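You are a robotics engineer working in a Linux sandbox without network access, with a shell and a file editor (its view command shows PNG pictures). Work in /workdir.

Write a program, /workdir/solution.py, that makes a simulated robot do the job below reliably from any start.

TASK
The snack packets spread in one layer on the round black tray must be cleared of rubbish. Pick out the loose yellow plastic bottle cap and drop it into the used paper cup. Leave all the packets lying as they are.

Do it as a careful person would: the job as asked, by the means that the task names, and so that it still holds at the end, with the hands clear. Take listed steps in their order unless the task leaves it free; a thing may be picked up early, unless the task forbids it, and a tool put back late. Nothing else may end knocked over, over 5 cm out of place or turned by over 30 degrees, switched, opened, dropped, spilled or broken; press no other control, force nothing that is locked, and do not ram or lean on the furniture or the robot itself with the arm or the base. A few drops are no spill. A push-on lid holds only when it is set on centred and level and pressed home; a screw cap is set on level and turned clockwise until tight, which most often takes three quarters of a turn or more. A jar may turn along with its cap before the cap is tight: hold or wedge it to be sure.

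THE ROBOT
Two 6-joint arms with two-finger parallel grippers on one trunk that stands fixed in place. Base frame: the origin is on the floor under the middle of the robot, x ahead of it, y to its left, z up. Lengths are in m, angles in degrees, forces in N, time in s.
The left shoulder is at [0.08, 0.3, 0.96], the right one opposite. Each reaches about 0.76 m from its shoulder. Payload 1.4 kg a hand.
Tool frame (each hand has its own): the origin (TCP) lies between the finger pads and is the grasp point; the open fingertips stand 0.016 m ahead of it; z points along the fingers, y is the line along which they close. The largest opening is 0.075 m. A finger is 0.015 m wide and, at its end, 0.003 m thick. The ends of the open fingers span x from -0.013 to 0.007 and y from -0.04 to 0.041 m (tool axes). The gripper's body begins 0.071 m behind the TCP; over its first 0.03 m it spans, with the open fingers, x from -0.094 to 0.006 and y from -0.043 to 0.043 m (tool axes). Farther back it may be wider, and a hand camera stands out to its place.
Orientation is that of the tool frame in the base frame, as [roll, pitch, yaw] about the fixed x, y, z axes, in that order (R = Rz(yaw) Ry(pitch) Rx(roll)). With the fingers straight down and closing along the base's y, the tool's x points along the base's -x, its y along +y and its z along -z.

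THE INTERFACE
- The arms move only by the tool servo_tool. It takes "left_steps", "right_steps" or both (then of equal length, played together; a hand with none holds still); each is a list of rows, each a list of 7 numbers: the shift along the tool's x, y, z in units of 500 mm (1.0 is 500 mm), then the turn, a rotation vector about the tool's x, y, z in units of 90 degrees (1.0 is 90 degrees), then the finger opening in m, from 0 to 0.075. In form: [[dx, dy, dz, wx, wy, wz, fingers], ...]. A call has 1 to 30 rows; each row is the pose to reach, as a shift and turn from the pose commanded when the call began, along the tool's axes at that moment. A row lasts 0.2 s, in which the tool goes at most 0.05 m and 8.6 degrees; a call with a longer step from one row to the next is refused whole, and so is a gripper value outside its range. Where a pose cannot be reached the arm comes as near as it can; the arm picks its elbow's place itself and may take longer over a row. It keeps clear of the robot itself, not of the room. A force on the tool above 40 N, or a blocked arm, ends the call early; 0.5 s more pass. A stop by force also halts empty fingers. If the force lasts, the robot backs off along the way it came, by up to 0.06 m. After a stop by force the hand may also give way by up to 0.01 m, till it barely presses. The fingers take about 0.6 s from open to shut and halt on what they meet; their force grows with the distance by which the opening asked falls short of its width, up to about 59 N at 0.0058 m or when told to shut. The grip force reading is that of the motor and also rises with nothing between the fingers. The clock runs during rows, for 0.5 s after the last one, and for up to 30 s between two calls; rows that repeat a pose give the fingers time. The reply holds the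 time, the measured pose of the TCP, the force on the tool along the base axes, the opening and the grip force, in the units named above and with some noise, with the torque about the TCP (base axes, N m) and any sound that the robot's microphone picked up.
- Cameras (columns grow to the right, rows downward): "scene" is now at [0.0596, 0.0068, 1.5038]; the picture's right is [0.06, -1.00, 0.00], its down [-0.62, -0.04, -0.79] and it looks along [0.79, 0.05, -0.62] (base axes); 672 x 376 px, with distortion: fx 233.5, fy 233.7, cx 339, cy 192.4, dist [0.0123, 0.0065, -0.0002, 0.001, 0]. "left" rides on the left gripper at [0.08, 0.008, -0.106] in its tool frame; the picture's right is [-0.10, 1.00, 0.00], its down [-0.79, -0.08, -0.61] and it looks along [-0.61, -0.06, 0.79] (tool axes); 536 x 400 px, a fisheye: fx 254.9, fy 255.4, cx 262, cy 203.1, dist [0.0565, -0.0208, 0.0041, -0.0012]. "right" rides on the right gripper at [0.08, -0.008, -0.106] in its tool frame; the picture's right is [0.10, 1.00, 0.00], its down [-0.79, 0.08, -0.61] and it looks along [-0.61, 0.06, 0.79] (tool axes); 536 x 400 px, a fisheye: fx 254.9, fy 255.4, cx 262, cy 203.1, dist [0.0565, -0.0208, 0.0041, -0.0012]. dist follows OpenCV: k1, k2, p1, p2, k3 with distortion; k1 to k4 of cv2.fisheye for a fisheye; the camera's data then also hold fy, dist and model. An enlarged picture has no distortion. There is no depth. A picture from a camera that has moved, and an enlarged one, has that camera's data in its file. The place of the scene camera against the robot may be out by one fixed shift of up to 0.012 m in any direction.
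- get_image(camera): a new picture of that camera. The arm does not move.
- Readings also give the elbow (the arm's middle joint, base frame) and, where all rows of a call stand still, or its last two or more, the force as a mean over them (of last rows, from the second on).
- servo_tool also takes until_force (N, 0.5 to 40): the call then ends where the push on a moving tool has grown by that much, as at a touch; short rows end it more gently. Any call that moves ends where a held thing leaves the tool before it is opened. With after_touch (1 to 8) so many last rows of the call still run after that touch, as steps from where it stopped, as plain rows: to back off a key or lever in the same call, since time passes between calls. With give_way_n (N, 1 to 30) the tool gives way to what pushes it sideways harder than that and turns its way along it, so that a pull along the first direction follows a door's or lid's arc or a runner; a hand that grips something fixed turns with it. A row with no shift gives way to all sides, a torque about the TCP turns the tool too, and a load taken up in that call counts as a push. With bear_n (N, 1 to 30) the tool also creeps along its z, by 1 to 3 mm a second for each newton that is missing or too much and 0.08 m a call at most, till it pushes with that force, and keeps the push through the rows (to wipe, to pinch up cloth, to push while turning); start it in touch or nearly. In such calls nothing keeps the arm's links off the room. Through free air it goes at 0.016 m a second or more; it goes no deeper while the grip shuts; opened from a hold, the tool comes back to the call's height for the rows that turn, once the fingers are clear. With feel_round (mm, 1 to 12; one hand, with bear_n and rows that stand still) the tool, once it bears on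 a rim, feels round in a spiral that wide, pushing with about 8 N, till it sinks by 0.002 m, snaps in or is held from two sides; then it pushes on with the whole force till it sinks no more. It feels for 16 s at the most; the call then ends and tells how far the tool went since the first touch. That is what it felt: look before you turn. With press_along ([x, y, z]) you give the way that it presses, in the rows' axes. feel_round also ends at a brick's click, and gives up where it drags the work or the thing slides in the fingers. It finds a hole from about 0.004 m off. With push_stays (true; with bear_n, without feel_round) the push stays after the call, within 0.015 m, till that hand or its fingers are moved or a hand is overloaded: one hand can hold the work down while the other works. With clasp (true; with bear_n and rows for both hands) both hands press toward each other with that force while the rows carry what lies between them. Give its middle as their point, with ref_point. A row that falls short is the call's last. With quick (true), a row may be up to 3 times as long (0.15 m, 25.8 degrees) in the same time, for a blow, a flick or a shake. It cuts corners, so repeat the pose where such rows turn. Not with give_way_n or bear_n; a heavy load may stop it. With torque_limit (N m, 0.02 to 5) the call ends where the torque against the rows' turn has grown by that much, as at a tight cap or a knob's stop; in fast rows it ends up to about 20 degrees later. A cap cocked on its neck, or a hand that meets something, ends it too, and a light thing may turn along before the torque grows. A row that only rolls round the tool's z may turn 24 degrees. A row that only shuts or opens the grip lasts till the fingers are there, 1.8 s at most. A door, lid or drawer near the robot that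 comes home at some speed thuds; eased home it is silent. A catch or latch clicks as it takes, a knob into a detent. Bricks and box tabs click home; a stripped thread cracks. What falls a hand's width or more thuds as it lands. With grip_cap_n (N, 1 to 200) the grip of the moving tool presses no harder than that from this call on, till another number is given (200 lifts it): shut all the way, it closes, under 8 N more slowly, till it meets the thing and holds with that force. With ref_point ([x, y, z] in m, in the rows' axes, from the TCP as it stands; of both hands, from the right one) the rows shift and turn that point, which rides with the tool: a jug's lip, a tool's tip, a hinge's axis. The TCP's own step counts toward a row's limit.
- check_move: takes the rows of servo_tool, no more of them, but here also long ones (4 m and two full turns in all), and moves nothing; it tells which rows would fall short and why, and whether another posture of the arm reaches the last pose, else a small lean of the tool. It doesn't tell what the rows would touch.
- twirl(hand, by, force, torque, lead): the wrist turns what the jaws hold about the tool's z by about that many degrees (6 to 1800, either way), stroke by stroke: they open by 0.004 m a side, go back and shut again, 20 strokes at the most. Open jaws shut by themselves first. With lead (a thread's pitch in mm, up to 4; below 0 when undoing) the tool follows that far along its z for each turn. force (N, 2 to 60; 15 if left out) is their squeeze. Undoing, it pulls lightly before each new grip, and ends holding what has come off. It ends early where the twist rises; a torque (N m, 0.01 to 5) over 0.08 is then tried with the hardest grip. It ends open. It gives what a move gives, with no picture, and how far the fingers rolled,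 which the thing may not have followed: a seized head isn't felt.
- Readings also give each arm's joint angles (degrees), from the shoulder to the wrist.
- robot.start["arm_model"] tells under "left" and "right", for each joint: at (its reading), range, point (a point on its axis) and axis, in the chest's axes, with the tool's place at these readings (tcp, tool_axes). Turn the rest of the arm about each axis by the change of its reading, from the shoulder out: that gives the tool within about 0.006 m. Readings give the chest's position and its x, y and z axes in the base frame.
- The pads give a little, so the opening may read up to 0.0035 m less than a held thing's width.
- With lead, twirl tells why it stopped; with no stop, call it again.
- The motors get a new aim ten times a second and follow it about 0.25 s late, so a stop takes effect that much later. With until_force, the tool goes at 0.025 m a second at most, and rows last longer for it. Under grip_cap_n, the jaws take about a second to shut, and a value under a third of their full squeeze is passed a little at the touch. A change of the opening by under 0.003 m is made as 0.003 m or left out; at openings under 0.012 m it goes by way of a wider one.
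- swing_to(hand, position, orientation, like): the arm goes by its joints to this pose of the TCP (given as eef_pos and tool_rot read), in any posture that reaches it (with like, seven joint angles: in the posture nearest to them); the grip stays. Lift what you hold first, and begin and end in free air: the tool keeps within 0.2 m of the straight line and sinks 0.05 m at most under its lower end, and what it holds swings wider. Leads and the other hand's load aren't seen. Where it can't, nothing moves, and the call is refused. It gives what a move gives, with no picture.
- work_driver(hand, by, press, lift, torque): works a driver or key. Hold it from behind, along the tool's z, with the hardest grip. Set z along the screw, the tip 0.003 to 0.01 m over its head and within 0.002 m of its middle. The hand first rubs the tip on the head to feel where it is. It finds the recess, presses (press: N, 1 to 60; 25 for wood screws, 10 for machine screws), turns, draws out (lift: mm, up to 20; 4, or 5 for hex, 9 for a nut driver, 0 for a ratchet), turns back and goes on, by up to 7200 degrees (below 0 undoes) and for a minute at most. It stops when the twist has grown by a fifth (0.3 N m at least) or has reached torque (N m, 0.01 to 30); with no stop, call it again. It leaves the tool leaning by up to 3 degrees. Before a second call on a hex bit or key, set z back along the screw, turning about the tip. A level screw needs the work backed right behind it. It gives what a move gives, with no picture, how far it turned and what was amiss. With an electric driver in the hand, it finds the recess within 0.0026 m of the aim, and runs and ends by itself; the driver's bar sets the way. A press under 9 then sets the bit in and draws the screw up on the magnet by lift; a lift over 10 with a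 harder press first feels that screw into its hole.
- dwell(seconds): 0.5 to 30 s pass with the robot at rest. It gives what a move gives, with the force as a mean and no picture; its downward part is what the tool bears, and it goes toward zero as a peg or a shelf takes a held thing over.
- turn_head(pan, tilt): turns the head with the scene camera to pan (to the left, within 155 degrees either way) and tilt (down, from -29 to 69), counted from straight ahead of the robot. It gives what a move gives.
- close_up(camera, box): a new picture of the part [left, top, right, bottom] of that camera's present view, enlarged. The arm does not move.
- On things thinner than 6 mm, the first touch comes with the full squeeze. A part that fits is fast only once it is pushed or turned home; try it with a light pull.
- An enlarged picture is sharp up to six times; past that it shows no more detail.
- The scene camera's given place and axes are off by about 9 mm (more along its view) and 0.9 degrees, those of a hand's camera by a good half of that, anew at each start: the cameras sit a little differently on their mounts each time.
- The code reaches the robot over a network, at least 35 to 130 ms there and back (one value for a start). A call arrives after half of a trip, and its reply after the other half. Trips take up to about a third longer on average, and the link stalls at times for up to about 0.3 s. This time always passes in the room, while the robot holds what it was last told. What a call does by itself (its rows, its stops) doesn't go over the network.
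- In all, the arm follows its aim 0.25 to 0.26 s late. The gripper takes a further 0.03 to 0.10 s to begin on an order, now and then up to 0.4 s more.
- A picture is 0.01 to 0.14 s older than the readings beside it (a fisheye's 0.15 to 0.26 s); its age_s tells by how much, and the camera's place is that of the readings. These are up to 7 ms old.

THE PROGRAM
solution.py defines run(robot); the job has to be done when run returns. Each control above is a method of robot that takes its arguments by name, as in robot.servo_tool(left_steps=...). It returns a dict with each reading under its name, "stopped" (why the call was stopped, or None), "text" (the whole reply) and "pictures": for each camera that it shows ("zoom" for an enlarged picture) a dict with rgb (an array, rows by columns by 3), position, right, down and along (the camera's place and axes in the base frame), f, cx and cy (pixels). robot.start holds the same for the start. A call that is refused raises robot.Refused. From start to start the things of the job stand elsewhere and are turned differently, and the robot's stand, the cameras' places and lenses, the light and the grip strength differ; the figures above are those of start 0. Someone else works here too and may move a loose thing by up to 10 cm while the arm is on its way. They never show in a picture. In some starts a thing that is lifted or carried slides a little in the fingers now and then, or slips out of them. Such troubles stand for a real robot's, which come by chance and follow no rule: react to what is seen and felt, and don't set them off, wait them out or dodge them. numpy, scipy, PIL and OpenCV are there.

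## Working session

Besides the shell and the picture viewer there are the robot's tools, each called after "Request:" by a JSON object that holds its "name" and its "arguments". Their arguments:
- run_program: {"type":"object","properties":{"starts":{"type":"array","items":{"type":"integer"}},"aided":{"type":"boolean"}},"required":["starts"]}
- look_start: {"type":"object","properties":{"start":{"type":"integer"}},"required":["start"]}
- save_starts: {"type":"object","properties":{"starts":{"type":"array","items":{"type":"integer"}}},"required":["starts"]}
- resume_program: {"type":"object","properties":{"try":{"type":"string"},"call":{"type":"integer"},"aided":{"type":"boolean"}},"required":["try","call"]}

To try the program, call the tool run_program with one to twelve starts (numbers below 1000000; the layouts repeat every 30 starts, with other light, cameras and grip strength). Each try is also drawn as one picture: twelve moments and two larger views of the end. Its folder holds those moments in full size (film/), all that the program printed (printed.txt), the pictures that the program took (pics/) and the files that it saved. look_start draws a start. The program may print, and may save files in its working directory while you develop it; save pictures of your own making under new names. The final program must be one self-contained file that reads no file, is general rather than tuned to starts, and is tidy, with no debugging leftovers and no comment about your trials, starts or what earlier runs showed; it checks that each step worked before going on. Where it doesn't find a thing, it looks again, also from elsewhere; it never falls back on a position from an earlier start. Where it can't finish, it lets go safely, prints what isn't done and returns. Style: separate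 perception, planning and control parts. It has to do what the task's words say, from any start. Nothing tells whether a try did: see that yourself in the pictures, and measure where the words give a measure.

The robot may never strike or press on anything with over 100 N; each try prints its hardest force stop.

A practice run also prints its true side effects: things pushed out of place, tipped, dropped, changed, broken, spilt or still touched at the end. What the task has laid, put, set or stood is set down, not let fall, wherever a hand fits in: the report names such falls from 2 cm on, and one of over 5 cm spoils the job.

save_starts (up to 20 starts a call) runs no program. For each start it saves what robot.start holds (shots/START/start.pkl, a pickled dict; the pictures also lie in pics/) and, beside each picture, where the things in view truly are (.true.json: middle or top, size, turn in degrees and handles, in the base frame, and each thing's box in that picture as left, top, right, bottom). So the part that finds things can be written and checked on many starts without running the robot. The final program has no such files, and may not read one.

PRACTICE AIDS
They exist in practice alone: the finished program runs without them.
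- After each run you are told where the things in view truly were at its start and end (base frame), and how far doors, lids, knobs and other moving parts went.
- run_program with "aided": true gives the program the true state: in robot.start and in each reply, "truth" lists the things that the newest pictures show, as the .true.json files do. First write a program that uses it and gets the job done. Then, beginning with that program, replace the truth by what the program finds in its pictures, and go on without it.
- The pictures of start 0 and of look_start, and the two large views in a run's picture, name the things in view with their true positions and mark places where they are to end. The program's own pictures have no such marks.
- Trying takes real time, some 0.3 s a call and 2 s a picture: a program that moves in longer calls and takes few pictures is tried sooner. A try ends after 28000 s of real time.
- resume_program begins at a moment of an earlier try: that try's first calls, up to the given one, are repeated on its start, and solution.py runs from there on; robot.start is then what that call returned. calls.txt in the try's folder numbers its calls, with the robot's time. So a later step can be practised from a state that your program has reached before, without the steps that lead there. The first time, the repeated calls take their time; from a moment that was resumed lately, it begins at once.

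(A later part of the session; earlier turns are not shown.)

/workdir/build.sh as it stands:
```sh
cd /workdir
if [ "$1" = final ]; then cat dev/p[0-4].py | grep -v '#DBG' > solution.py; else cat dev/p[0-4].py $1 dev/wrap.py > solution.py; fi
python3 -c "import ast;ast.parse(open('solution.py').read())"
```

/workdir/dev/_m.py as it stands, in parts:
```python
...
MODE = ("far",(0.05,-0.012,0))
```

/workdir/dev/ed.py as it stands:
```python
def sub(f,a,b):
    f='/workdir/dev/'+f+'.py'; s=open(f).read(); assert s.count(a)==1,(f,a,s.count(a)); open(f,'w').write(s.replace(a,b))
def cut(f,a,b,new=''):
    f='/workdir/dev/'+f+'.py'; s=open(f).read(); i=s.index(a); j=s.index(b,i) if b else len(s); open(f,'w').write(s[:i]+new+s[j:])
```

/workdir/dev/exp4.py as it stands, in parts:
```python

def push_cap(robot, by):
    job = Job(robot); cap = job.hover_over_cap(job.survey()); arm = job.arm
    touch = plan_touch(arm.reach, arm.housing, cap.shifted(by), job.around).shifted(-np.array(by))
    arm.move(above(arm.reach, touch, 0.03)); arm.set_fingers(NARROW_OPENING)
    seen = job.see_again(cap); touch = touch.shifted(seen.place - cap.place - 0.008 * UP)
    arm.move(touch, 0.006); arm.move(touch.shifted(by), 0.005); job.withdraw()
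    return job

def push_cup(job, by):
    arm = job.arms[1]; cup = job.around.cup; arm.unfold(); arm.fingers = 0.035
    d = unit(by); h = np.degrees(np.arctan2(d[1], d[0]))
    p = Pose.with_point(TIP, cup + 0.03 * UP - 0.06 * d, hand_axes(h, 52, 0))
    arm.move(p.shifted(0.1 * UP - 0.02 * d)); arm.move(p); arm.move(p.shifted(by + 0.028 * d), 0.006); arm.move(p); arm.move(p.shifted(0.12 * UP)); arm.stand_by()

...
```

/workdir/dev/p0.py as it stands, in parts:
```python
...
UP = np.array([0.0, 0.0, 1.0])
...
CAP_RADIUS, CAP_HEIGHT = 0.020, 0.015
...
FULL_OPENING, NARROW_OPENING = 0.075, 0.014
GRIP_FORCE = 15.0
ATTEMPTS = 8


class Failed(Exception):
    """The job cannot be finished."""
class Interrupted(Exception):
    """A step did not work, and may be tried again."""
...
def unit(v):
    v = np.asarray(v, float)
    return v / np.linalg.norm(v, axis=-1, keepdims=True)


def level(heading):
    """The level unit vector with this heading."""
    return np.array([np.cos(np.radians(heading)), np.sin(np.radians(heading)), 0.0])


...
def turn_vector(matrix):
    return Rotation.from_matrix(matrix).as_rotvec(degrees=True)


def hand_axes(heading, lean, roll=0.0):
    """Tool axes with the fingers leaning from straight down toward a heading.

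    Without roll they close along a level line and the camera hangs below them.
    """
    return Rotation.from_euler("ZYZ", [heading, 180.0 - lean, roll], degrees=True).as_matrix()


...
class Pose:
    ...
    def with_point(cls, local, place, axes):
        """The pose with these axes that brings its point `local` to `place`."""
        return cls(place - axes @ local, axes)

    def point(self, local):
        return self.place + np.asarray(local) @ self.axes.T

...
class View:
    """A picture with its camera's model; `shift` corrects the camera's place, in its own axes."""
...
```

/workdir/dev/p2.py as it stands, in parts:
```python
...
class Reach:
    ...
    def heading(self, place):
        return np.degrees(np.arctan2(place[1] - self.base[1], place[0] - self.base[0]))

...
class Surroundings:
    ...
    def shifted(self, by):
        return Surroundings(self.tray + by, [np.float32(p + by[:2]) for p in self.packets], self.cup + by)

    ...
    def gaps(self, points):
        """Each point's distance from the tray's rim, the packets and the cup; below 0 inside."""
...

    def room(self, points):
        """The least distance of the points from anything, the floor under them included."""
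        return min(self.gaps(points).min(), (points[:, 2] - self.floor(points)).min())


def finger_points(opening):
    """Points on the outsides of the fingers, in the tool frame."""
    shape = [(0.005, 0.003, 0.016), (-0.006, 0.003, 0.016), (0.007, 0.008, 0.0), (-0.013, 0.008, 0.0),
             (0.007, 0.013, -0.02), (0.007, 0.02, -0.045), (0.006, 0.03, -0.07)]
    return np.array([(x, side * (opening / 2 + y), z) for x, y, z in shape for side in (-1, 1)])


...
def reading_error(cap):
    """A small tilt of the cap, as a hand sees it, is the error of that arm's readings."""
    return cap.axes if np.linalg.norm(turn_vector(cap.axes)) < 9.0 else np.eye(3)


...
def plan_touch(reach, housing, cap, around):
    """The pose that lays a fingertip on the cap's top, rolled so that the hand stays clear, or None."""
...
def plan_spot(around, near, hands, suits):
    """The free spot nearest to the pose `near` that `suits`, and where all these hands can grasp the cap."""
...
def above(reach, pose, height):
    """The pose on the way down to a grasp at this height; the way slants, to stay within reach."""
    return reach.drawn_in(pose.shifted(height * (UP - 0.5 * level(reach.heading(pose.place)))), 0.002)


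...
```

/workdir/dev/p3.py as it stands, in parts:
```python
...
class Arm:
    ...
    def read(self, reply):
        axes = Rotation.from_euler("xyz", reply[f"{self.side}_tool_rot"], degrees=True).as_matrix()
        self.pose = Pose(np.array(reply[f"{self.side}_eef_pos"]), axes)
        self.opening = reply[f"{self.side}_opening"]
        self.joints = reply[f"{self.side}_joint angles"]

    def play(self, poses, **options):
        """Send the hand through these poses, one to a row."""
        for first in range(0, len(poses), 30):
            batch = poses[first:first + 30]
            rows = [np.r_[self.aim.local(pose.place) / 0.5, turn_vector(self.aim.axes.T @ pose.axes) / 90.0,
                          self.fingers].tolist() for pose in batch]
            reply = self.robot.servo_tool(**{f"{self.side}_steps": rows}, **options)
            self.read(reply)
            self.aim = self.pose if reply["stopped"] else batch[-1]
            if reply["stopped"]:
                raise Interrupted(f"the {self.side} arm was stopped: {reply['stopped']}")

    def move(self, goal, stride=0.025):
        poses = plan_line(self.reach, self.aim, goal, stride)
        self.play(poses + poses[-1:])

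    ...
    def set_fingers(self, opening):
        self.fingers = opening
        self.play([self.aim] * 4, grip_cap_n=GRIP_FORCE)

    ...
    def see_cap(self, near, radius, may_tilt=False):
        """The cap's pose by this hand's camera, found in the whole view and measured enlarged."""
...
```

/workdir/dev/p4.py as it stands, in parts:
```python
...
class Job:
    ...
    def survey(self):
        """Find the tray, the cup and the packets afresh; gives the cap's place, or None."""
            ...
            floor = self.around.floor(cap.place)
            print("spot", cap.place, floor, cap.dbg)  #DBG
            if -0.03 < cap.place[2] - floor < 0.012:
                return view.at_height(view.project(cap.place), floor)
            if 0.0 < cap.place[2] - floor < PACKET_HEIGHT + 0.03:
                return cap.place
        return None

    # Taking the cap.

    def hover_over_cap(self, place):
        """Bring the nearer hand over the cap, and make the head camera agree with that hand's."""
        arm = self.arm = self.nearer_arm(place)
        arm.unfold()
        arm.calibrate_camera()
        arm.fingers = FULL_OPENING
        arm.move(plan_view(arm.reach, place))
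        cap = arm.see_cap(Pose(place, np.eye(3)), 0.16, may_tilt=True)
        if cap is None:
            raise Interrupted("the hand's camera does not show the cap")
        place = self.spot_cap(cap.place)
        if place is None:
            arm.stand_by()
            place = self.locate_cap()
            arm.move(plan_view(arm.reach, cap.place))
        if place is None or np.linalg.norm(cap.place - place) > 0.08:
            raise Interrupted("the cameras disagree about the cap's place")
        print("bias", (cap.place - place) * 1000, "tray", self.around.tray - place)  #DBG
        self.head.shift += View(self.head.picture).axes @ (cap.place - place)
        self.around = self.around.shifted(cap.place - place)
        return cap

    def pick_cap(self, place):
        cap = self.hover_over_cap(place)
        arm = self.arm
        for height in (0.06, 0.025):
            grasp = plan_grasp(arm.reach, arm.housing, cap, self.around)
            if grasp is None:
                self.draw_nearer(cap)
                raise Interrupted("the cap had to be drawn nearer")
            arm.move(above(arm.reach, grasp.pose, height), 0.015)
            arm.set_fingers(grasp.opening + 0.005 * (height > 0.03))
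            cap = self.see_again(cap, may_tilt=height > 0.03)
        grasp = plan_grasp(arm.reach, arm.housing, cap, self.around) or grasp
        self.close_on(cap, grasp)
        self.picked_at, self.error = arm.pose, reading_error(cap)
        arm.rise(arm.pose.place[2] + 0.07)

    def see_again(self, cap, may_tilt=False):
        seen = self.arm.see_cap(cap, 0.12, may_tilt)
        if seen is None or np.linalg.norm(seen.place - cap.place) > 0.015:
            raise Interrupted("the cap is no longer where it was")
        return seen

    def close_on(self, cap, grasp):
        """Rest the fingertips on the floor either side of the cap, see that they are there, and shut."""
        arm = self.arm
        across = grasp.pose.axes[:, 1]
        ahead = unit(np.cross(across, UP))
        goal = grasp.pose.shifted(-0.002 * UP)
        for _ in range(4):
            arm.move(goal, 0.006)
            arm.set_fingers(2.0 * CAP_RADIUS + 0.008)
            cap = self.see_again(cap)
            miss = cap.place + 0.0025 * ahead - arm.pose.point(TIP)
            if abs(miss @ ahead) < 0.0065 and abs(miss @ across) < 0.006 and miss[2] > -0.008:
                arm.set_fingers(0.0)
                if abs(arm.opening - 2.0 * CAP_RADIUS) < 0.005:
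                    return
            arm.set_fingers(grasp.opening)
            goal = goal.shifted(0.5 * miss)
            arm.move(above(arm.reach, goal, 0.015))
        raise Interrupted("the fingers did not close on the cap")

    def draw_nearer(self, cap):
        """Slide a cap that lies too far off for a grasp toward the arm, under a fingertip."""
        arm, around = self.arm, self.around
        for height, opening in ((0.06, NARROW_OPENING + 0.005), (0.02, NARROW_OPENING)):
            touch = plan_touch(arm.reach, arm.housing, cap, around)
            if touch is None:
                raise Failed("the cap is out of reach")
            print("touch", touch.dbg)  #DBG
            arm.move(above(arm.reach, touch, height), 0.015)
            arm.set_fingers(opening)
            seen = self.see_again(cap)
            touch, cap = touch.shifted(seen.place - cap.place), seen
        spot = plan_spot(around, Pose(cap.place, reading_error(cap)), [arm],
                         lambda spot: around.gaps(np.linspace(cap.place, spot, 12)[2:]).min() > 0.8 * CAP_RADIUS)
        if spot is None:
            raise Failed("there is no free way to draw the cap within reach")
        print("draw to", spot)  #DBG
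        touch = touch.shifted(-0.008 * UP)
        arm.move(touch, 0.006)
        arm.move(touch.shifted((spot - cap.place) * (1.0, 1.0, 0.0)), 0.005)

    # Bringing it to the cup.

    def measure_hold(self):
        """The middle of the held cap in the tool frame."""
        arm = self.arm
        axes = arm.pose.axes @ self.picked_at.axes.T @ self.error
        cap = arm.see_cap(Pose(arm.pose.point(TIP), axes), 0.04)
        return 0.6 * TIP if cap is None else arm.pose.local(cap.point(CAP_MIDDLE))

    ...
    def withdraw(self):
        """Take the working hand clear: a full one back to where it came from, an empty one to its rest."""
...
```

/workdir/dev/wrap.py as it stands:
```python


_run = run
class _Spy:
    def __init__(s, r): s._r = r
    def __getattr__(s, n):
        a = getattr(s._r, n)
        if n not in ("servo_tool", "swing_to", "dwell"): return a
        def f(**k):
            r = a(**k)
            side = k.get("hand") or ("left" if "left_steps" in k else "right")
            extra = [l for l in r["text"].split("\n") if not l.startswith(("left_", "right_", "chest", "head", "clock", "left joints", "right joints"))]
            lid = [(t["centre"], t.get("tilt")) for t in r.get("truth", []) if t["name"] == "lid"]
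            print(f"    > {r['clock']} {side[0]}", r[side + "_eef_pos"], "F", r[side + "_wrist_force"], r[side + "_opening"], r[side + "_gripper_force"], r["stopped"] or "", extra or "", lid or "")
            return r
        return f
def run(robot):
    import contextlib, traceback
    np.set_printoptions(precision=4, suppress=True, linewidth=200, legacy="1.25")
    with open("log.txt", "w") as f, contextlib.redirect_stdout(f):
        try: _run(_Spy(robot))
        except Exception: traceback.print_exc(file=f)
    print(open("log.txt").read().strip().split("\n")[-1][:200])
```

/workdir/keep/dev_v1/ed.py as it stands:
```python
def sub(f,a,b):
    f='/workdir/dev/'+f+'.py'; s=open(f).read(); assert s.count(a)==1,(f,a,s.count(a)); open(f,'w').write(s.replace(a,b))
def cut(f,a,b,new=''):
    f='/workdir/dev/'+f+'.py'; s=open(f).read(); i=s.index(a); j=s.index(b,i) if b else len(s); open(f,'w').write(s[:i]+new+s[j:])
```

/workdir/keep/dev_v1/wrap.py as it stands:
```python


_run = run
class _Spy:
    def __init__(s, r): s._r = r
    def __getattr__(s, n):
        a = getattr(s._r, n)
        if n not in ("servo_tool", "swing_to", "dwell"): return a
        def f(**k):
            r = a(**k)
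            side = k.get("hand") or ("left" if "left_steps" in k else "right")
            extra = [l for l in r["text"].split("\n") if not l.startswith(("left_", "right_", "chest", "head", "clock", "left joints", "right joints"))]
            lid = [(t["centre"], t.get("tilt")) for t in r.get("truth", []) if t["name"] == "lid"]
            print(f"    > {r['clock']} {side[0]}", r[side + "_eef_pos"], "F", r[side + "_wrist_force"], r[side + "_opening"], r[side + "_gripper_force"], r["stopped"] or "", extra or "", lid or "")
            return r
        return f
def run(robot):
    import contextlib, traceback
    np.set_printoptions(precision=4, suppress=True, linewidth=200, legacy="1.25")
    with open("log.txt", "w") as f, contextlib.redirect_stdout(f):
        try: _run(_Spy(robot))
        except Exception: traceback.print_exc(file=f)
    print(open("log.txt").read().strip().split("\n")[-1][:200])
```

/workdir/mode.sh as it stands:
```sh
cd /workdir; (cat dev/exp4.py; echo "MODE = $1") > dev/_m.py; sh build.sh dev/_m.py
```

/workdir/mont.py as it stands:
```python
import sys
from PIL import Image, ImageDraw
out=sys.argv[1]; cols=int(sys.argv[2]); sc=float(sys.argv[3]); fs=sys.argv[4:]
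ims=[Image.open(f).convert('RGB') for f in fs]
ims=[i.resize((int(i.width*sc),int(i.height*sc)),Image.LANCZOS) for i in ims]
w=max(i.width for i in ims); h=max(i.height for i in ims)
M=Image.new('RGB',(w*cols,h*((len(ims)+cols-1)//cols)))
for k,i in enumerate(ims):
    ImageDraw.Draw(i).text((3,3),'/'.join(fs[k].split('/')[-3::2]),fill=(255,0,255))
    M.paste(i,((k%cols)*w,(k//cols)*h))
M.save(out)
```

```bash
cd /workdir; for s in 31 37; do sed -n '/^bias/,/=== job/p' runs/012_start$s/log.txt | head -12| cut -c1-150; done; python3 mont.py pics/m.png 3 0.8 $(ls runs/012_start37/pics/*.png | tail -2) $(ls runs/012_start31/pics/*.png | sed -n '/02[5-9]_/p' | tail -2) runs/012_start31/film/0[34]*
```

```text
bias [  9.9991  -0.3256 -28.7379] tray [ 0.0432 -0.012  -0.004 ]
    > 25.3 l [0.6693, 0.1648, 0.9804] F [-0.3, 0.5, 1.2] 0.075 0.0   [([0.69, 0.15, 0.921], 0)]
    > 30.6 l [0.6693, 0.1634, 0.9762] F [-3.4, 1.7, -1.0] 0.015 0.1   [([0.69, 0.15, 0.921], 0)]
cap [0.6914 0.148  0.9103] [ 2.1  1.6 -0. ] [-11.7  19.   53.2] (1.0, 0.59)
    > 33.8 l [0.6854, 0.1526, 0.9446] F [-5.1, 2.6, 0.3] 0.015 0.1   [([0.691, 0.15, 0.921], 0)]
    > 36.8 l [0.7375, 0.139, 0.9524] F [-1.5, 0.7, 2.4] 0.015 0.0   [([0.697, 0.148, 0.921], 0)]
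    > 38.3 l [0.7179, 0.1434, 0.9678] F [0.7, -0.3, -1.4] 0.015 0.2   [([0.694, 0.149, 0.921], 0)]
    > 40.3 l [0.6799, 0.1538, 1.0426] F [6.9, -2.2, 0.3] 0.015 0.0   [([0.694, 0.149, 0.921], 0)]
    > 43.5 l [0.442, 0.3, 1.1315] F [2.1, -1.5, 0.9] 0.015 0.0   [([0.694, 0.149, 0.921], 0)]
    > 44.4 l [0.4417, 0.2999, 1.1308] F [-0.7, 0.1, -0.7] 0.015 0.1   [([0.694, 0.149, 0.921], 0)]
=== job
bias [ 0.003  -1.8045  0.85  ] tray [ 0.0386 -0.01   -0.004 ]
bias [ -4.9895 -15.3899  32.4291] tray [ 0.0411 -0.0131 -0.004 ]
    > 24.8 l [0.6825, 0.1481, 1.0006] F [-1.5, 0.9, 0.4] 0.0748 0.0   [([0.69, 0.15, 0.921], 0)]
    > 29.8 l [0.6838, 0.1481, 1.0021] F [0.2, 0.3, 0.2] 0.0147 0.1   [([0.69, 0.15, 0.921], 0)]
cap [0.6875 0.149  0.9335] [-1.4 -3.5  0. ] [ 11.2 -10.1  58.1] (1.0, 0.56)
Traceback (most recent call last):
  File "solution.py", line 1141, in run
    try: _run(_Spy(robot))
         ~~~~^^^^^^^^^^^^^
  File "solution.py", line 1111, in run
    if MODE[0] == "far": job = push_cap(robot, np.array(MODE[1]))
                               ~~~~~~~~^^^^^^^^^^^^^^^^^^^^^^^^^^
  File "solution.py", line 1086, in push_cap
```

View /workdir/pics/m.png

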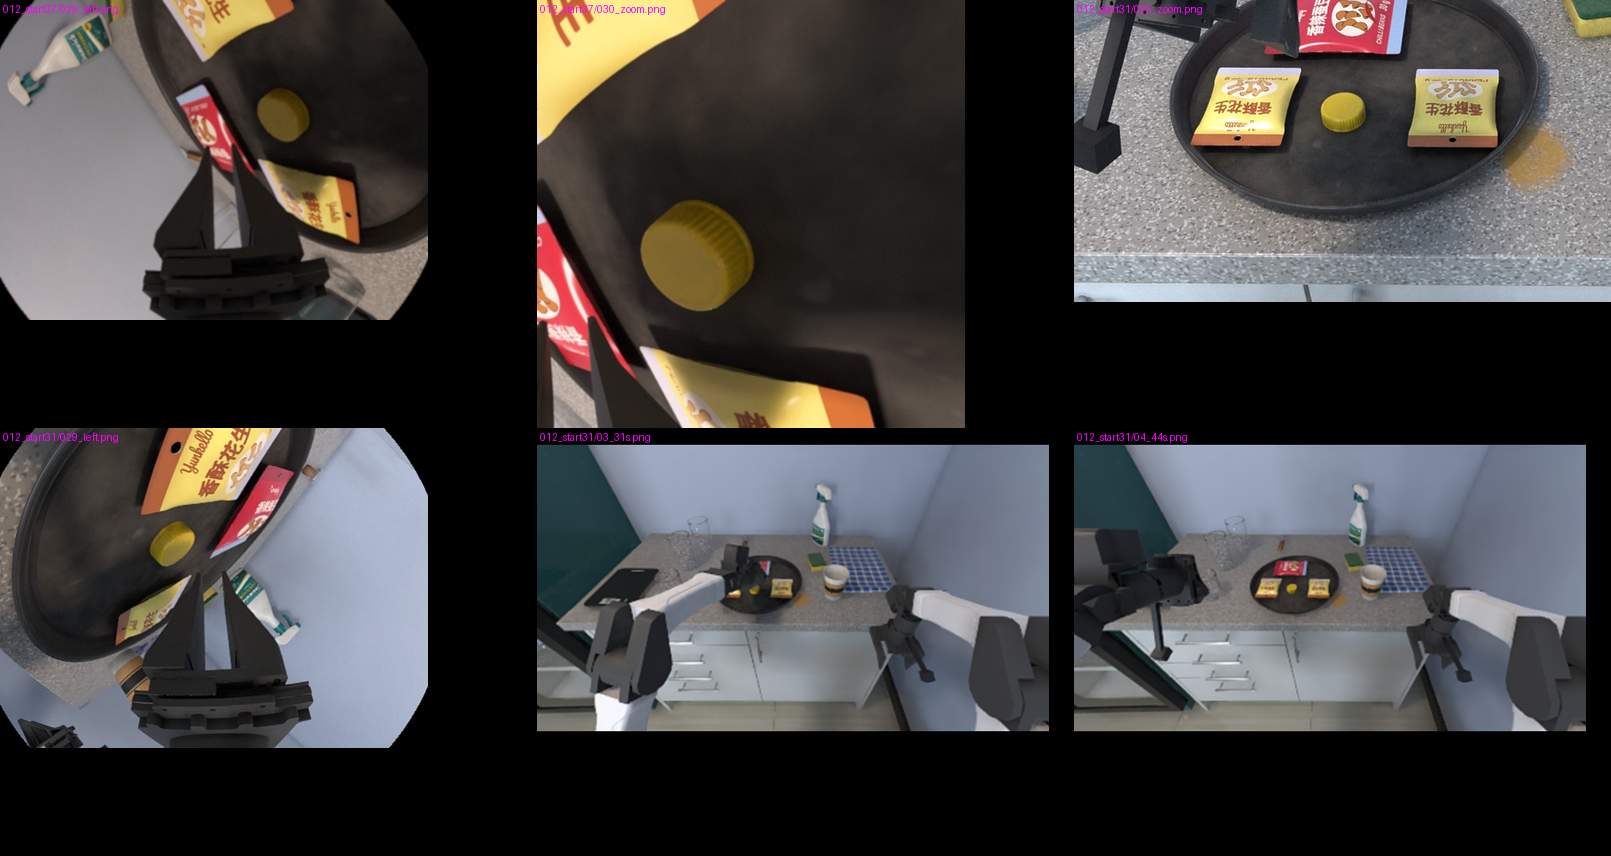

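```bash
cd /workdir; python3 - <<'E'
import glob,re,numpy as np
np.set_printoptions(precision=0,suppress=True)
for f in sorted(glob.glob('runs/01[0-2]*/log.txt')):
    c=[np.array(l.split('[')[1].split(']')[0].split(),float) for l in open(f) if l.startswith('cap [')][:4]
    print(f[5:-8],*(np.diff(c,axis=0)*1000), end=' | ')
exec(open('dev/ed.py').read())
sub('p3','''            self.read(reply)
            self.aim = self.pose if reply["stopped"] else batch[-1]
''','''            self.read(reply)
            print("      lag", ((self.pose.place - batch[-1].place) * 1000).round(1), turn_vector(self.pose.axes @ batch[-1].axes.T).round(1))  #DBG
            self.aim = self.pose if reply["stopped"] else batch[-1]
''')
cut('p4','    def see_again','    def close_on','''    def see_again(self, cap, height):
        """The cap from this height. A small shift is the readings' error, so all else shifts with it."""
        seen = self.arm.see_cap(cap, 0.12, may_tilt=height > 0.04)
        if seen is None or np.linalg.norm(seen.place - cap.place) > 0.014 + 0.3 * height:
            raise Interrupted("the cap is no longer where it was")
        self.correct_head(seen.place - cap.place)
        return seen

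''')
sub('p4','''        self.head.shift += View(self.head.picture).axes @ (cap.place - place)
        self.around = self.around.shifted(cap.place - place)
        return cap
''','''        self.correct_head(cap.place - place)
        return cap
''')
sub('p4','''    # Taking the cap.
''','''    def correct_head(self, offset):
        """Shift the head camera, and all that it has found, to agree with a hand's camera."""
        self.head.shift += View(self.head.picture).axes @ offset
        self.around = self.around.shifted(offset)

    # Taking the cap.
''')
sub('p4','self.see_again(cap, may_tilt=height > 0.03)','self.see_again(cap, height)')
sub('p4','''            cap = self.see_again(cap)
''','''            cap = self.see_again(cap, 0.0)
''')
sub('p4','seen = self.see_again(cap)','seen = self.see_again(cap, height)')
E
cat > dev/exp5.py <<'E'


def run(robot):
    job = Job(robot); cap = job.hover_over_cap(job.survey()); arm = job.arm
    out = level(arm.reach.heading(cap.place))
    for roll, opening, beyond, depth in ((-50, 0.014, 0.0, 0.016), (50, 0.0, 0.028, 0.016)):
        axes = hand_axes(arm.reach.heading(cap.place), 55, roll)
        tips = finger_points(opening)[:4]; tip = tips[np.argmin(tips @ axes[2])]
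        pose = lambda: Pose.with_point(tip, cap.point(CAP_HEIGHT * UP) + beyond * out, reading_error(cap) @ axes)
        arm.move(above(arm.reach, pose(), 0.03)); arm.set_fingers(opening)
        cap = arm.see_cap(cap, 0.12)
        t = pose().shifted(-depth * UP)
        arm.move(t.shifted((depth + 0.008) * UP)); arm.move(t, 0.006); arm.see_cap(cap, 0.05)
        for k in (1, 2):
            arm.move(t.shifted(-0.018 * k * out), 0.005)
        arm.see_cap(cap, 0.08); arm.move(arm.aim.shifted(0.05 * UP)); cap = arm.see_cap(cap, 0.12)
    print("end")
E
sh build.sh dev/exp5.py
```

```text
010_start10 [0. 0. 1.] [-1. -1. -0.] [ 1. -1. -0.] | 010_start13 [ 1. -2. -1.] [-1.  2. -1.] [ 0.  1. -0.] | 010_start14 [ 0.  2. -1.] [-0. -2. -1.] [-0. -3.  0.] | 010_start15 [1. 0. 1.] [0. 0. 0.] [ 3.  0. -0.] | 010_start16 [ 1.  3. -0.] [ 0. -1.  0.] [-1. -1.  1.] | 010_start17 [-1.  1.  0.] [-0.  0. -1.] [ 1. -0.  0.] | 010_start18 [ 0. -1.  0.] [-1. -1. -0.] [ 1. -0. -0.] | 010_start19 [ 1. -2.  0.] [1. 1. 1.] [ 2. -0. -1.] | 010_start8 [-0.  0. -0.] [-1. -0. -0.] [ 0. -0. -0.] | 010_start9 [-1.  6. -2.] [-1. -3.  0.] [ 1. -1.  0.] | 011_start1023 [3. 1. 1.] [1. 1. 0.] [ 0. -0.  1.] | 011_start122 [ 2. -1.  2.] [ 1. -2.  1.] [-0. -2.  2.] | 011_start30 [ 3. -1.  1.] [ 1. -0.  1.] [ 1. -0. -0.] | 011_start5044 [-1. -1.  0.] [-1. -1.  0.] [ 0. -1. -1.] | 011_start61 [ 2. -6.  2.] [ 1. -2.  1.] [ 1. -2.  0.] | 011_start77405 [1. 2. 1.] [ 1.  2. -1.] [-0.  1.  1.] | 012_start31 [ 1. -8.  2.] [ 3.  5. -1.] [ 1. -6.  1.] | 012_start37 [-20.   8.  -6.] | 
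```

Request:
{"name": "run_program", "arguments": {"starts": [31], "aided": true}}

```text
start 31: the program ran to its end; ended at 59 s after 52 calls; force stops 0; side effects: none; picture: runs/013_start31/film.png
truly, at the start (base frame, m): lid middle [0.69, 0.15, 0.921], turned 0.0 degrees; used paper cup middle [0.67, -0.15, 0.967], turned 0.0 degrees; peanut packet middle [0.691, 0.238, 0.928], turned 90.0 degrees; peanut packet middle [0.691, 0.045, 0.928], turned 90.0 degrees; bean packet middle [0.818, 0.172, 0.928], turned 1.0 degrees; tumbler middle [0.67, 0.45, 0.956], turned 0.0 degrees; kitchen scale tare button middle [0.614, 0.595, 0.929], slid to -0.0 (shut 0.0, open 0.002); round tray middle [0.733, 0.14, 0.922], turned 0.0 degrees; top counter drawer middle [0.775, 0.47, 0.778], slid to 0.0 (shut 0.0, open 0.475)
truly, at the end (base frame, m): lid middle [0.628, 0.163, 0.921], turned 1.0 degrees; used paper cup middle [0.67, -0.15, 0.967], turned 0.0 degrees; peanut packet middle [0.691, 0.238, 0.928], turned 90.0 degrees; peanut packet middle [0.691, 0.045, 0.928], turned 90.0 degrees; bean packet middle [0.818, 0.172, 0.928], turned 1.0 degrees; round tray middle [0.733, 0.14, 0.922], turned 0.0 degrees; tumbler middle [0.67, 0.45, 0.956], turned 0.0 degrees; sponge middle [0.87, -0.1, 0.926]; pint glass middle [0.85, 0.46, 0.985], turned 0.0 degrees; top counter drawer middle [0.775, 0.47, 0.778], slid to 0.0 (shut 0.0, open 0.475); bottle opener middle [1.043, 0.25, 0.917], turned 0.0 degrees; kitchen scale tare button middle [0.614, 0.595, 0.929], slid to -0.0 (shut 0.0, open 0.002); pint glass middle [0.99, 0.43, 0.985], turned 0.0 degrees
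truly, parts that move: kitchen scale tare button slides from 0 (shut) to 2 (open) mm: -0 at the start, -0 to -0 on the way, -0 at the end; top counter drawer slides from 0 (shut) to 475 (open) mm: 0 at the start, 0 to 0 on the way, 0 at the end
end
```

```bash
cd /workdir; sed -n '/^bias/,$p' runs/013_start31/log.txt | cut -c1-150
```

```text
bias [  9.9984  -0.3243 -28.7373] tray [ 0.0432 -0.012  -0.004 ]
    > 25.3 l [0.6676, 0.1547, 0.9806] F [-0.4, 0.0, 1.3] 0.075 0.0   [([0.69, 0.15, 0.921], 0)]
      lag [-1.7 -2.5  9.2] [-0.2 -0.7 -0.6]
    > 30.6 l [0.6682, 0.1557, 0.9774] F [-1.6, 0.6, -0.1] 0.015 0.1   [([0.69, 0.15, 0.921], 0)]
      lag [-1.1 -1.5  6. ] [-0.1 -0.6 -0.5]
cap [0.6949 0.1506 0.9084] [ 2.1  1.6 -0. ] [-18.4   1.3  56.3] (0.99, 0.6)
    > 32.8 l [0.685, 0.1504, 0.9502] F [-6.8, 2.2, -1.0] 0.015 0.1   [([0.69, 0.15, 0.921], 0)]
      lag [-3.5  2.1  0.6] [ 0.2  0.3 -0.2]
    > 34.6 l [0.692, 0.1489, 0.9421] F [0.3, 0.6, 3.1] 0.015 0.0   [([0.69, 0.15, 0.921], 0)]
      lag [ 3.5  0.6 16.5] [-0.3 -1.9 -0.2]
cap [0.6944 0.145  0.9088] [ 2.1  1.6 -0. ] [ 7.2 -1.2 21.6] (0.92, 0.58)
    > 36.7 l [0.682, 0.1509, 0.9418] F [4.9, -1.7, 2.8] 0.015 0.0   [([0.68, 0.151, 0.921], 0)]
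      lag [11.  -1.5 16.2] [-0.8 -3.7 -0.1]
    > 38.4 l [0.6634, 0.1541, 0.942] F [9.6, -1.4, 3.1] 0.015 0.1   [([0.661, 0.154, 0.921], 0)]
      lag [10.  -2.3 16.4] [-0.8 -3.5 -0. ]
cap [0.6659 0.1502 0.9087] [ 2.1  1.6 -0. ] [ 7.4 -1.3 22. ] (0.92, 0.58)
    > 40.8 l [0.6525, 0.1563, 0.9624] F [-0.1, 0.2, -2.3] 0.015 0.0   [([0.657, 0.155, 0.921], 0)]
      lag [ -0.9  -0.1 -13.2] [ 0.1  1.  -0. ]
cap [0.662  0.1519 0.9093] [ 2.1  1.6 -0. ] [-1.   0.1 40.6] (0.99, 0.6)
    > 46.6 l [0.6651, 0.1506, 0.9698] F [2.3, -1.1, 1.6] 0.015 0.1   [([0.657, 0.155, 0.921], 0)]
      lag [-0.3  1.8  1.5] [-0.5  0.1  0.1]
    > 48.4 l [0.6647, 0.1493, 0.97] F [-0.4, 0.1, -0.5] 0.0 0.0   [([0.657, 0.155, 0.921], 0)]
      lag [-0.7  0.5  1.7] [-0.2  0.   0.1]
cap [0.6585 0.1512 0.9108] [ 2.1  1.6 -0. ] [16.4  1.3 47.6] (1.0, 0.59)
    > 50.2 l [0.673, 0.1464, 0.9495] F [-6.1, 2.0, -0.7] 0.0 0.1   [([0.657, 0.155, 0.921], 0)]
      lag [-3.5  2.   1.7] [-0.1  0.5  0.1]
    > 52.1 l [0.6781, 0.1442, 0.9348] F [0.5, -1.0, 2.1] 0.0 0.1   [([0.658, 0.155, 0.921], 0)]
      lag [ 1.6 -0.2 11. ] [-0.5 -0.8  0.1]
cap [0.6589 0.1497 0.9105] [ 2.1  1.6 -0. ] [30.5 -3.6 13.3] (1.0, 0.58)
    > 54.3 l [0.6681, 0.1468, 0.9345] F [6.4, -1.9, 1.2] 0.0 0.0   [([0.649, 0.157, 0.921], 0)]
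      lag [ 9.1 -1.7 10.7] [-0.8 -2.5  0.1]
    > 56.0 l [0.6512, 0.1513, 0.9351] F [6.0, -1.5, 1.2] 0.0 0.1   [([0.633, 0.162, 0.921], 0)]
      lag [ 9.8 -1.2 11.3] [-0.7 -2.5 -0. ]
cap [0.634  0.1566 0.9102] [ 2.1  1.6 -0. ] [28.8 -3.4 14.2] (1.0, 0.57)
    > 58.1 l [0.6423, 0.1544, 0.9617] F [1.5, 0.5, -3.2] 0.0 0.1   [([0.628, 0.163, 0.921], 0)]
      lag [  0.9   1.9 -12.1] [0.5 1.  0. ]
cap [0.6289 0.1596 0.9117] [ 2.1  1.6 -0. ] [23.6 -2.2 38.5] (1.0, 0.56)
end
```

```bash
cd /workdir; python3 - <<'E'
exec(open('dev/ed.py').read())
sub('p4','touch = touch.shifted(-0.008 * UP)','touch = touch.shifted(-0.016 * UP)  # the soft arm turns this into a push of a few newtons')
cut('exp4','def push_cap','def push_cup','''def push_cap(robot, by):
    job = Job(robot); cap = job.hover_over_cap(job.survey()); arm = job.arm
    touch = plan_touch(arm.reach, arm.housing, cap.shifted(by), job.around).shifted(-np.array(by))
    arm.move(above(arm.reach, touch, 0.03)); arm.set_fingers(NARROW_OPENING)
    seen = job.see_again(cap, 0.06); touch = touch.shifted(seen.place - cap.place - 0.008 * unit(by))
    arm.move(touch.shifted(0.008 * UP)); touch = touch.shifted(-0.028 * UP)
    arm.move(touch, 0.006); arm.move(touch.shifted(by), 0.005); arm.move(arm.aim.shifted(0.06 * UP - 0.004 * unit(by))); job.withdraw()
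    return job

''')
E
sh mode.sh '("far",(0.055,-0.012,0))'
```

```text
(no output)
```

Request:
{"name": "run_program", "arguments": {"starts": [31,37], "aided": true}}

```text
start 31: the program ran to its end; ended at 144 s after 115 calls; force stops 0; side effects: none; picture: runs/014_start31/film.png
truly, at the start (base frame, m): lid middle [0.69, 0.15, 0.921], turned 0.0 degrees; used paper cup middle [0.67, -0.15, 0.967], turned 0.0 degrees; peanut packet middle [0.691, 0.238, 0.928], turned 90.0 degrees; peanut packet middle [0.691, 0.045, 0.928], turned 90.0 degrees; bean packet middle [0.818, 0.172, 0.928], turned 1.0 degrees; tumbler middle [0.67, 0.45, 0.956], turned 0.0 degrees; kitchen scale tare button middle [0.614, 0.595, 0.929], slid to -0.0 (shut 0.0, open 0.002); round tray middle [0.733, 0.14, 0.922], turned 0.0 degrees; top counter drawer middle [0.775, 0.47, 0.778], slid to 0.0 (shut 0.0, open 0.475)
truly, at the end (base frame, m): lid middle [0.67, -0.149, 0.923], turned 127.0 degrees; used paper cup middle [0.671, -0.151, 0.967], turned 0.0 degrees; peanut packet middle [0.691, 0.238, 0.928], turned 90.0 degrees; peanut packet middle [0.691, 0.045, 0.928], turned 90.0 degrees; bean packet middle [0.818, 0.172, 0.928], turned 1.0 degrees; tumbler middle [0.67, 0.45, 0.956], turned 0.0 degrees; round tray middle [0.733, 0.14, 0.922], turned 0.0 degrees
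truly, parts that move: kitchen scale tare button slides from 0 (shut) to 2 (open) mm: -0 at the start, -0 to -0 on the way, -0 at the end; top counter drawer slides from 0 (shut) to 475 (open) mm: 0 at the start, 0 to 0 on the way, 0 at the end
The cap is in the cup.

start 37: the program ran to its end; ended at 304 s after 250 calls; force stops 0; side effects: none; picture: runs/014_start37/film.png
truly, at the start (base frame, m): lid middle [0.69, 0.15, 0.921], turned 0.0 degrees; used paper cup middle [0.67, -0.15, 0.967], turned 0.0 degrees; peanut packet middle [0.691, 0.238, 0.928], turned 90.0 degrees; peanut packet middle [0.691, 0.045, 0.928], turned 90.0 degrees; bean packet middle [0.818, 0.172, 0.928], turned 1.0 degrees; tumbler middle [0.67, 0.45, 0.956], turned 0.0 degrees; kitchen scale tare button middle [0.614, 0.595, 0.929], slid to -0.0 (shut 0.0, open 0.002); round tray middle [0.733, 0.14, 0.922], turned 0.0 degrees; top counter drawer middle [0.775, 0.47, 0.778], slid to 0.0 (shut 0.0, open 0.475)
truly, at the end (base frame, m): lid middle [0.711, 0.141, 0.921], turned -1.0 degrees; used paper cup middle [0.67, -0.15, 0.967], turned 0.0 degrees; peanut packet middle [0.691, 0.238, 0.928], turned 90.0 degrees; peanut packet middle [0.691, 0.045, 0.928], turned 90.0 degrees; bean packet middle [0.819, 0.172, 0.928], turned 2.0 degrees; tumbler middle [0.67, 0.45, 0.956], turned 0.0 degrees; round tray middle [0.733, 0.14, 0.922], turned 0.0 degrees
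truly, parts that move: kitchen scale tare button slides from 0 (shut) to 2 (open) mm: -0 at the start, -0 to -0 on the way, -0 at the end; top counter drawer slides from 0 (shut) to 475 (open) mm: 0 at the start, 0 to 0 on the way, 0 at the end
Not done too many attempts went wrong
```

```bash
cd /workdir; for s in 31 37; do sed -n '/=== job/,/^miss/p' runs/014_start$s/log.txt | grep -v '  lag' | cut -c1-130 | head -30; done
```

```text
=== job
head cup [ 0.6656 -0.1498  0.9061]
spot [0.7447 0.1319 0.9127] 0.9101482006768358 (1.0, 0.61)
scene [0.735  0.135  0.9061] [0.7479 0.1326 0.9101] [ 0.6656 -0.1498  0.9061] 3
    > 54.3 l [0.5907, 0.1734, 1.0692] F [-1.5, -0.5, 0.5] 0.0747 0.1   [([0.746, 0.136, 0.921], 0)]
cap [0.7463 0.141  0.9078] [ 1.9  1.7 -0. ] [-153.2   35.6  140.5] (1.0, 0.6)
spot [0.7449 0.132  0.9126] 0.9101482006768358 (1.0, 0.61)
bias [-1.6136  8.4402 -2.3302] tray [-0.0129  0.0024 -0.004 ]
  grasp None
touch (50, 58.0, 12.0)
    > 58.4 l [0.7092, 0.153, 1.0078] F [-3.2, 1.0, -0.3] 0.0747 0.0   [([0.746, 0.136, 0.921], 0)]
    > 63.2 l [0.7108, 0.1516, 1.0006] F [-5.1, 2.2, -1.3] 0.0177 0.0   [([0.746, 0.136, 0.921], 0)]
cap [0.7465 0.1333 0.9109] [ 1.6  1.3 -0. ] [-25.5  21.9  77. ] (1.0, 0.61)
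touch (50, 58.5, 12.0)
    > 65.5 l [0.7284, 0.1424, 0.9669] F [-8.4, 3.2, -0.7] 0.0177 0.0   [([0.746, 0.136, 0.921], 0)]
    > 66.9 l [0.7308, 0.1417, 0.9692] F [-2.3, 0.8, 0.4] 0.0147 0.1   [([0.746, 0.136, 0.921], 0)]
cap [0.7463 0.1308 0.911 ] [ 1.6  1.3 -0. ] [-4.2 13.5 46.5] (1.0, 0.6)
  grasp None
  grasp None
  grasp None
  grasp None
  grasp None
  grasp None
  grasp None
  grasp None
  grasp None
  grasp None
  grasp None
  grasp (20, 52.8, 0.0, 0.052, -0.5, 0.9)
draw to [0.6963 0.1308 0.9078]
=== job
head cup [ 0.6633 -0.1488  0.9297]
spot [0.7425 0.1374 0.9353] 0.9337198491658568 (0.97, 0.56)
scene [0.729  0.134  0.9297] [0.7444 0.1378 0.9337] [ 0.6633 -0.1488  0.9297] 3
    > 52.6 l [0.5731, 0.1793, 1.0875] F [-5.4, 0.6, -4.0] 0.0745 0.2   [([0.746, 0.139, 0.921], 0)]
cap [0.7647 0.1249 0.945 ] [-1.8 -3.8 -0. ] [-176.1   48.6  140.9] (0.94, 0.58)
spot [0.7415 0.1371 0.936 ] 0.9337198491658568 (0.99, 0.56)
bias [ 20.4063 -12.8294  11.2333] tray [-0.0153 -0.0037 -0.004 ]
  grasp None
touch (-70, 57.5, 12.0)
    > 57.5 l [0.7253, 0.1366, 1.0431] F [-2.0, 0.7, 1.1] 0.0745 0.0   [([0.746, 0.139, 0.921], 0)]
    > 62.3 l [0.726, 0.1369, 1.0427] F [-7.2, 2.6, -2.7] 0.0206 0.1   [([0.746, 0.139, 0.921], 0)]
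cap [0.7564 0.1404 0.9406] [-1.1 -4.1 -0.1] [-12.  -13.3  94. ] (1.0, 0.53)
touch (-70, 54.0, 12.0)
    > 64.8 l [0.7365, 0.1439, 1.0018] F [-8.5, 1.1, -2.1] 0.0206 0.1   [([0.746, 0.139, 0.921], 0)]
    > 66.3 l [0.7379, 0.1436, 1.0013] F [0.5, -0.4, 1.0] 0.0145 0.1   [([0.746, 0.139, 0.921], 0)]
cap [0.7576 0.1434 0.9393] [-1.1 -4.1 -0.1] [-4.5 -8.3 52.6] (1.0, 0.56)
  grasp None
  grasp None
  grasp None
  grasp None
  grasp None
  grasp None
  grasp None
  grasp None
  grasp None
  grasp (0, 49.5, 0.0, 0.066, 0.6, 4.5)
draw to [0.7076 0.1334 0.945 ]
    > 69.8 l [0.7481, 0.1438, 0.9716] F [-0.1, 0.1, 2.8] 0.0145 0.1   [([0.748, 0.139, 0.921], 0)]
    > 72.8 l [0.7071, 0.1389, 0.9659] F [7.7, -0.4, 1.2] 0.0145 0.2   [([0.72, 0.141, 0.921], 0)]
```

```bash
cd /workdir; grep shift runs/014_start37/log.txt; sed -n '/draw to/,$p' runs/014_start37/log.txt | grep -v -e '  lag' -e '    >' -e 'grasp None' -e '^spot' -e '^head' -e '^scene' | cut -c1-130 | head -40; sed -n '/draw to/,$p' runs/014_start37/log.txt | sed -n '28,52p' | cut -c1-120
```

```text
shift [-9.  -3.3  1.1] [ 0.2 -0.7  0.4  0.4 -0.4 -0.9 -0.2  1.2]
draw to [0.7076 0.1334 0.945 ]
Starting afresh: the cap had to be drawn nearer.
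cap [0.7345 0.1274 0.9422] [-1.6 -3.7  0. ] [-149.1   52.   142.2] (0.97, 0.57)
bias [  6.8798 -17.8986   2.9621] tray [ 0.0144 -0.0043 -0.004 ]
touch (-50, 52.5, 12.0)
cap [0.7298 0.1417 0.9392] [-1.2 -3.7  0.1] [-17.6 -16.2  84.8] (1.0, 0.55)
touch (-50, 50.5, 12.0)
cap [0.7287 0.1438 0.9378] [-1.2 -3.7  0.1] [-5.5 -8.8 47.1] (0.99, 0.55)
  grasp (0, 49.7, 0.0, 0.066, -1.5, 4.1)
draw to [0.7087 0.1338 0.9422]
Starting afresh: the cap had to be drawn nearer.
cap [0.732  0.1273 0.9426] [-1.6 -3.5  0.1] [-147.8   50.5  141.1] (0.97, 0.58)
bias [  5.1812 -16.6648   4.8325] tray [ 0.0172 -0.0039 -0.004 ]
touch (-50, 52.0, 12.0)
cap [0.7295 0.1416 0.9394] [-1.3 -3.8  0.1] [-19.9 -15.   86.2] (1.0, 0.55)
touch (-50, 50.0, 12.0)
cap [0.7294 0.1443 0.9385] [-1.3 -3.8  0.1] [ -5.5 -11.1  48.8] (1.0, 0.54)
  grasp (0, 49.8, 0.0, 0.066, -1.8, 4.0)
draw to [0.7094 0.1343 0.9426]
Starting afresh: the cap had to be drawn nearer.
cap [0.7325 0.1281 0.9429] [-1.5 -3.5  0.1] [-147.2   49.3  143. ] (0.97, 0.57)
bias [  4.1325 -16.2538   4.4513] tray [ 0.0187 -0.0043 -0.004 ]
touch (-50, 52.0, 12.0)
cap [0.7273 0.1419 0.9396] [-1.2 -3.8 -0. ] [-17.3 -15.   83. ] (1.0, 0.54)
touch (-50, 50.0, 12.0)
cap [0.7258 0.1439 0.9376] [-1.2 -3.8 -0. ] [ -4.2 -10.1  48.6] (1.0, 0.55)
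  grasp (0, 49.0, 0.0, 0.066, 3.2, 4.7)
draw to [0.7058 0.1339 0.9429]
Starting afresh: the cap had to be drawn nearer.
cap [0.7308 0.1278 0.942 ] [-1.6 -3.5  0. ] [-145.3   49.8  143.8] (0.97, 0.57)
bias [  5.5968 -16.0828   4.3933] tray [ 0.0188 -0.0058 -0.004 ]
touch (-50, 51.5, 12.0)
cap [0.7278 0.1415 0.9393] [-1.3 -3.8 -0. ] [-19.4 -15.4  84.3] (1.0, 0.55)
touch (-50, 50.0, 12.0)
cap [0.7258 0.144  0.9376] [-1.3 -3.8 -0. ] [ -4.7 -10.7  49.6] (1.0, 0.55)
  grasp (0, 49.0, 0.0, 0.066, 2.3, 4.7)
draw to [0.7058 0.134  0.942 ]
Starting afresh: the cap had to be drawn nearer.
cap [0.7291 0.1279 0.9422] [-1.5 -3.4  0.1] [-144.3   49.4  142.4] (0.97, 0.57)
bias [  5.0045 -16.3009   4.5677] tray [ 0.0199 -0.0042 -0.004 ]
cap [0.7298 0.1417 0.9392] [-1.2 -3.7  0.1] [-17.6 -16.2  84.8] (1.0, 0.55)
touch (-50, 50.5, 12.0)
    > 99.0 l [0.7097, 0.1416, 0.9961] F [-7.3, 1.7, -2.4] 0.0183 0.1   [([0.717, 0.141, 0.921], 0)]
      lag [-2.3 -1.9  3.8] [-0.3 -0.1 -0.2]
    > 100.5 l [0.7102, 0.1424, 0.9964] F [-0.8, 0.6, 0.3] 0.0151 0.0   [([0.717, 0.141, 0.921], 0)]
      lag [-1.8 -1.1  4.1] [-0.1 -0.2 -0. ]
cap [0.7287 0.1438 0.9378] [-1.2 -3.7  0.1] [-5.5 -8.8 47.1] (0.99, 0.55)
  grasp None
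  grasp None
  grasp None
  grasp None
  grasp None
  grasp (0, 49.7, 0.0, 0.066, -1.5, 4.1)
draw to [0.7087 0.1338 0.9422]
    > 103.8 l [0.7216, 0.1411, 0.9693] F [-0.6, 0.3, 1.1] 0.0151 0.1   [([0.717, 0.141, 0.921], 0)]
      lag [ 0.9 -2.2 14.4] [-0.3 -1.6  0.1]
    > 105.6 l [0.7093, 0.1349, 0.9675] F [8.3, -1.2, 2.5] 0.0151 0.1   [([0.717, 0.141, 0.921], 0)]
      lag [ 8.6  1.6 12.6] [-0.6 -2.9  0.2]
Starting afresh: the cap had to be drawn nearer.
    > 107.0 l [0.6842, 0.1387, 0.9888] F [7.8, -1.4, 1.2] 0.0151 0.1   [([0.715, 0.141, 0.921], 0)]
      lag [ 2.9  0.4 -6.1] [0. 0. 0.]
    > 109.2 l [0.641, 0.1484, 1.0715] F [1.3, -0.1, -2.5] 0.0151 0.1   [([0.715, 0.141, 0.921], 0)]
      lag [  2.7  -1.1 -12.3] [0.2 0.9 0.1]
    > 111.8 l [0.4421, 0.2992, 1.1304] F [3.1, -1.0, 3.0] 0.0151 0.0   [([0.715, 0.141, 0.921], 0)]
      lag [ 2.  -0.9  0.5] [-0.3  0.2  0.2]
```

```bash
cd /workdir; python3 - <<'E'
exec(open('dev/ed.py').read())
cut('p4','    def draw_nearer','    # Bringing it','''    def draw_nearer(self, cap):
        """Slide a cap that lies too far off for a grasp toward the arm, under a fingertip."""
        arm = self.arm
        for height, opening in ((0.06, NARROW_OPENING + 0.005), (0.02, NARROW_OPENING)):
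            touch = plan_touch(arm.reach, arm.housing, cap, self.around)
            if touch is None:
                raise Failed("the cap is out of reach")
            print("touch", touch.dbg)  #DBG
            arm.move(above(arm.reach, touch, height), 0.015)
            arm.set_fingers(opening)
            seen = self.see_again(cap, height)
            touch, cap = touch.shifted(seen.place - cap.place), seen
        spot = plan_spot(self.around, Pose(cap.place, reading_error(cap)), [arm],
                         lambda spot: self.around.free_way(cap.place, spot))
        if spot is None:
            raise Failed("there is no free way to draw the cap within reach")
        print("draw to", spot)  #DBG
        pull = (spot - cap.place) * (1.0, 1.0, 0.0) - ARM_GIVE * level(arm.reach.heading(spot))
        arm.move(touch.shifted(-ARM_GIVE * UP), 0.006)
        arm.move(touch.shifted(pull - ARM_GIVE * UP), 0.005)

''')
sub('p0','GRIP_FORCE = 15.0\n','GRIP_FORCE = 15.0\nARM_GIVE = 0.016  # the soft arm stays this far behind its aim under a few newtons\n')
sub('p2','''    def room(self, points):''','''    def free_way(self, start, end):
        """Whether the cap can slide straight from one place to another."""
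        return self.gaps(np.linspace(start, end, 12)[2:]).min() > 0.8 * CAP_RADIUS

    def room(self, points):''')
sub('exp4','def run(robot):\n','''def run(robot):
    global MODE
    if isinstance(MODE, list): MODE = MODE[int(robot.start["pictures"]["scene"]["f"] * 1000) % len(MODE)]
    print("MODE", MODE)
''')
E
sh mode.sh '("far",(0.055,-0.012,0))'
```

```text
(no output)
```

Request:
{"name": "run_program", "arguments": {"starts": [37], "aided": true}}

```text
start 37: the program ran to its end; ended at 307 s after 250 calls; force stops 0; side effects: none; picture: runs/015_start37/film.png
truly, at the start (base frame, m): lid middle [0.69, 0.15, 0.921], turned 0.0 degrees; used paper cup middle [0.67, -0.15, 0.967], turned 0.0 degrees; peanut packet middle [0.691, 0.238, 0.928], turned 90.0 degrees; peanut packet middle [0.691, 0.045, 0.928], turned 90.0 degrees; bean packet middle [0.818, 0.172, 0.928], turned 1.0 degrees; tumbler middle [0.67, 0.45, 0.956], turned 0.0 degrees; kitchen scale tare button middle [0.614, 0.595, 0.929], slid to -0.0 (shut 0.0, open 0.002); round tray middle [0.733, 0.14, 0.922], turned 0.0 degrees; top counter drawer middle [0.775, 0.47, 0.778], slid to 0.0 (shut 0.0, open 0.475)
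truly, at the end (base frame, m): lid middle [0.711, 0.147, 0.921], turned 0.0 degrees; used paper cup middle [0.67, -0.15, 0.967], turned 0.0 degrees; peanut packet middle [0.691, 0.238, 0.928], turned 90.0 degrees; peanut packet middle [0.691, 0.045, 0.928], turned 90.0 degrees; bean packet middle [0.819, 0.172, 0.928], turned 2.0 degrees; tumbler middle [0.67, 0.45, 0.956], turned 0.0 degrees; round tray middle [0.733, 0.14, 0.922], turned 0.0 degrees
truly, parts that move: kitchen scale tare button slides from 0 (shut) to 2 (open) mm: -0 at the start, -0 to -0 on the way, -0 at the end; top counter drawer slides from 0 (shut) to 475 (open) mm: 0 at the start, 0 to 0 on the way, 0 at the end
Not done too many attempts went wrong
```

```bash
cd /workdir; sh mode.sh '("cup",(0.07,0.012,0))'
```

```text
(no output)
```

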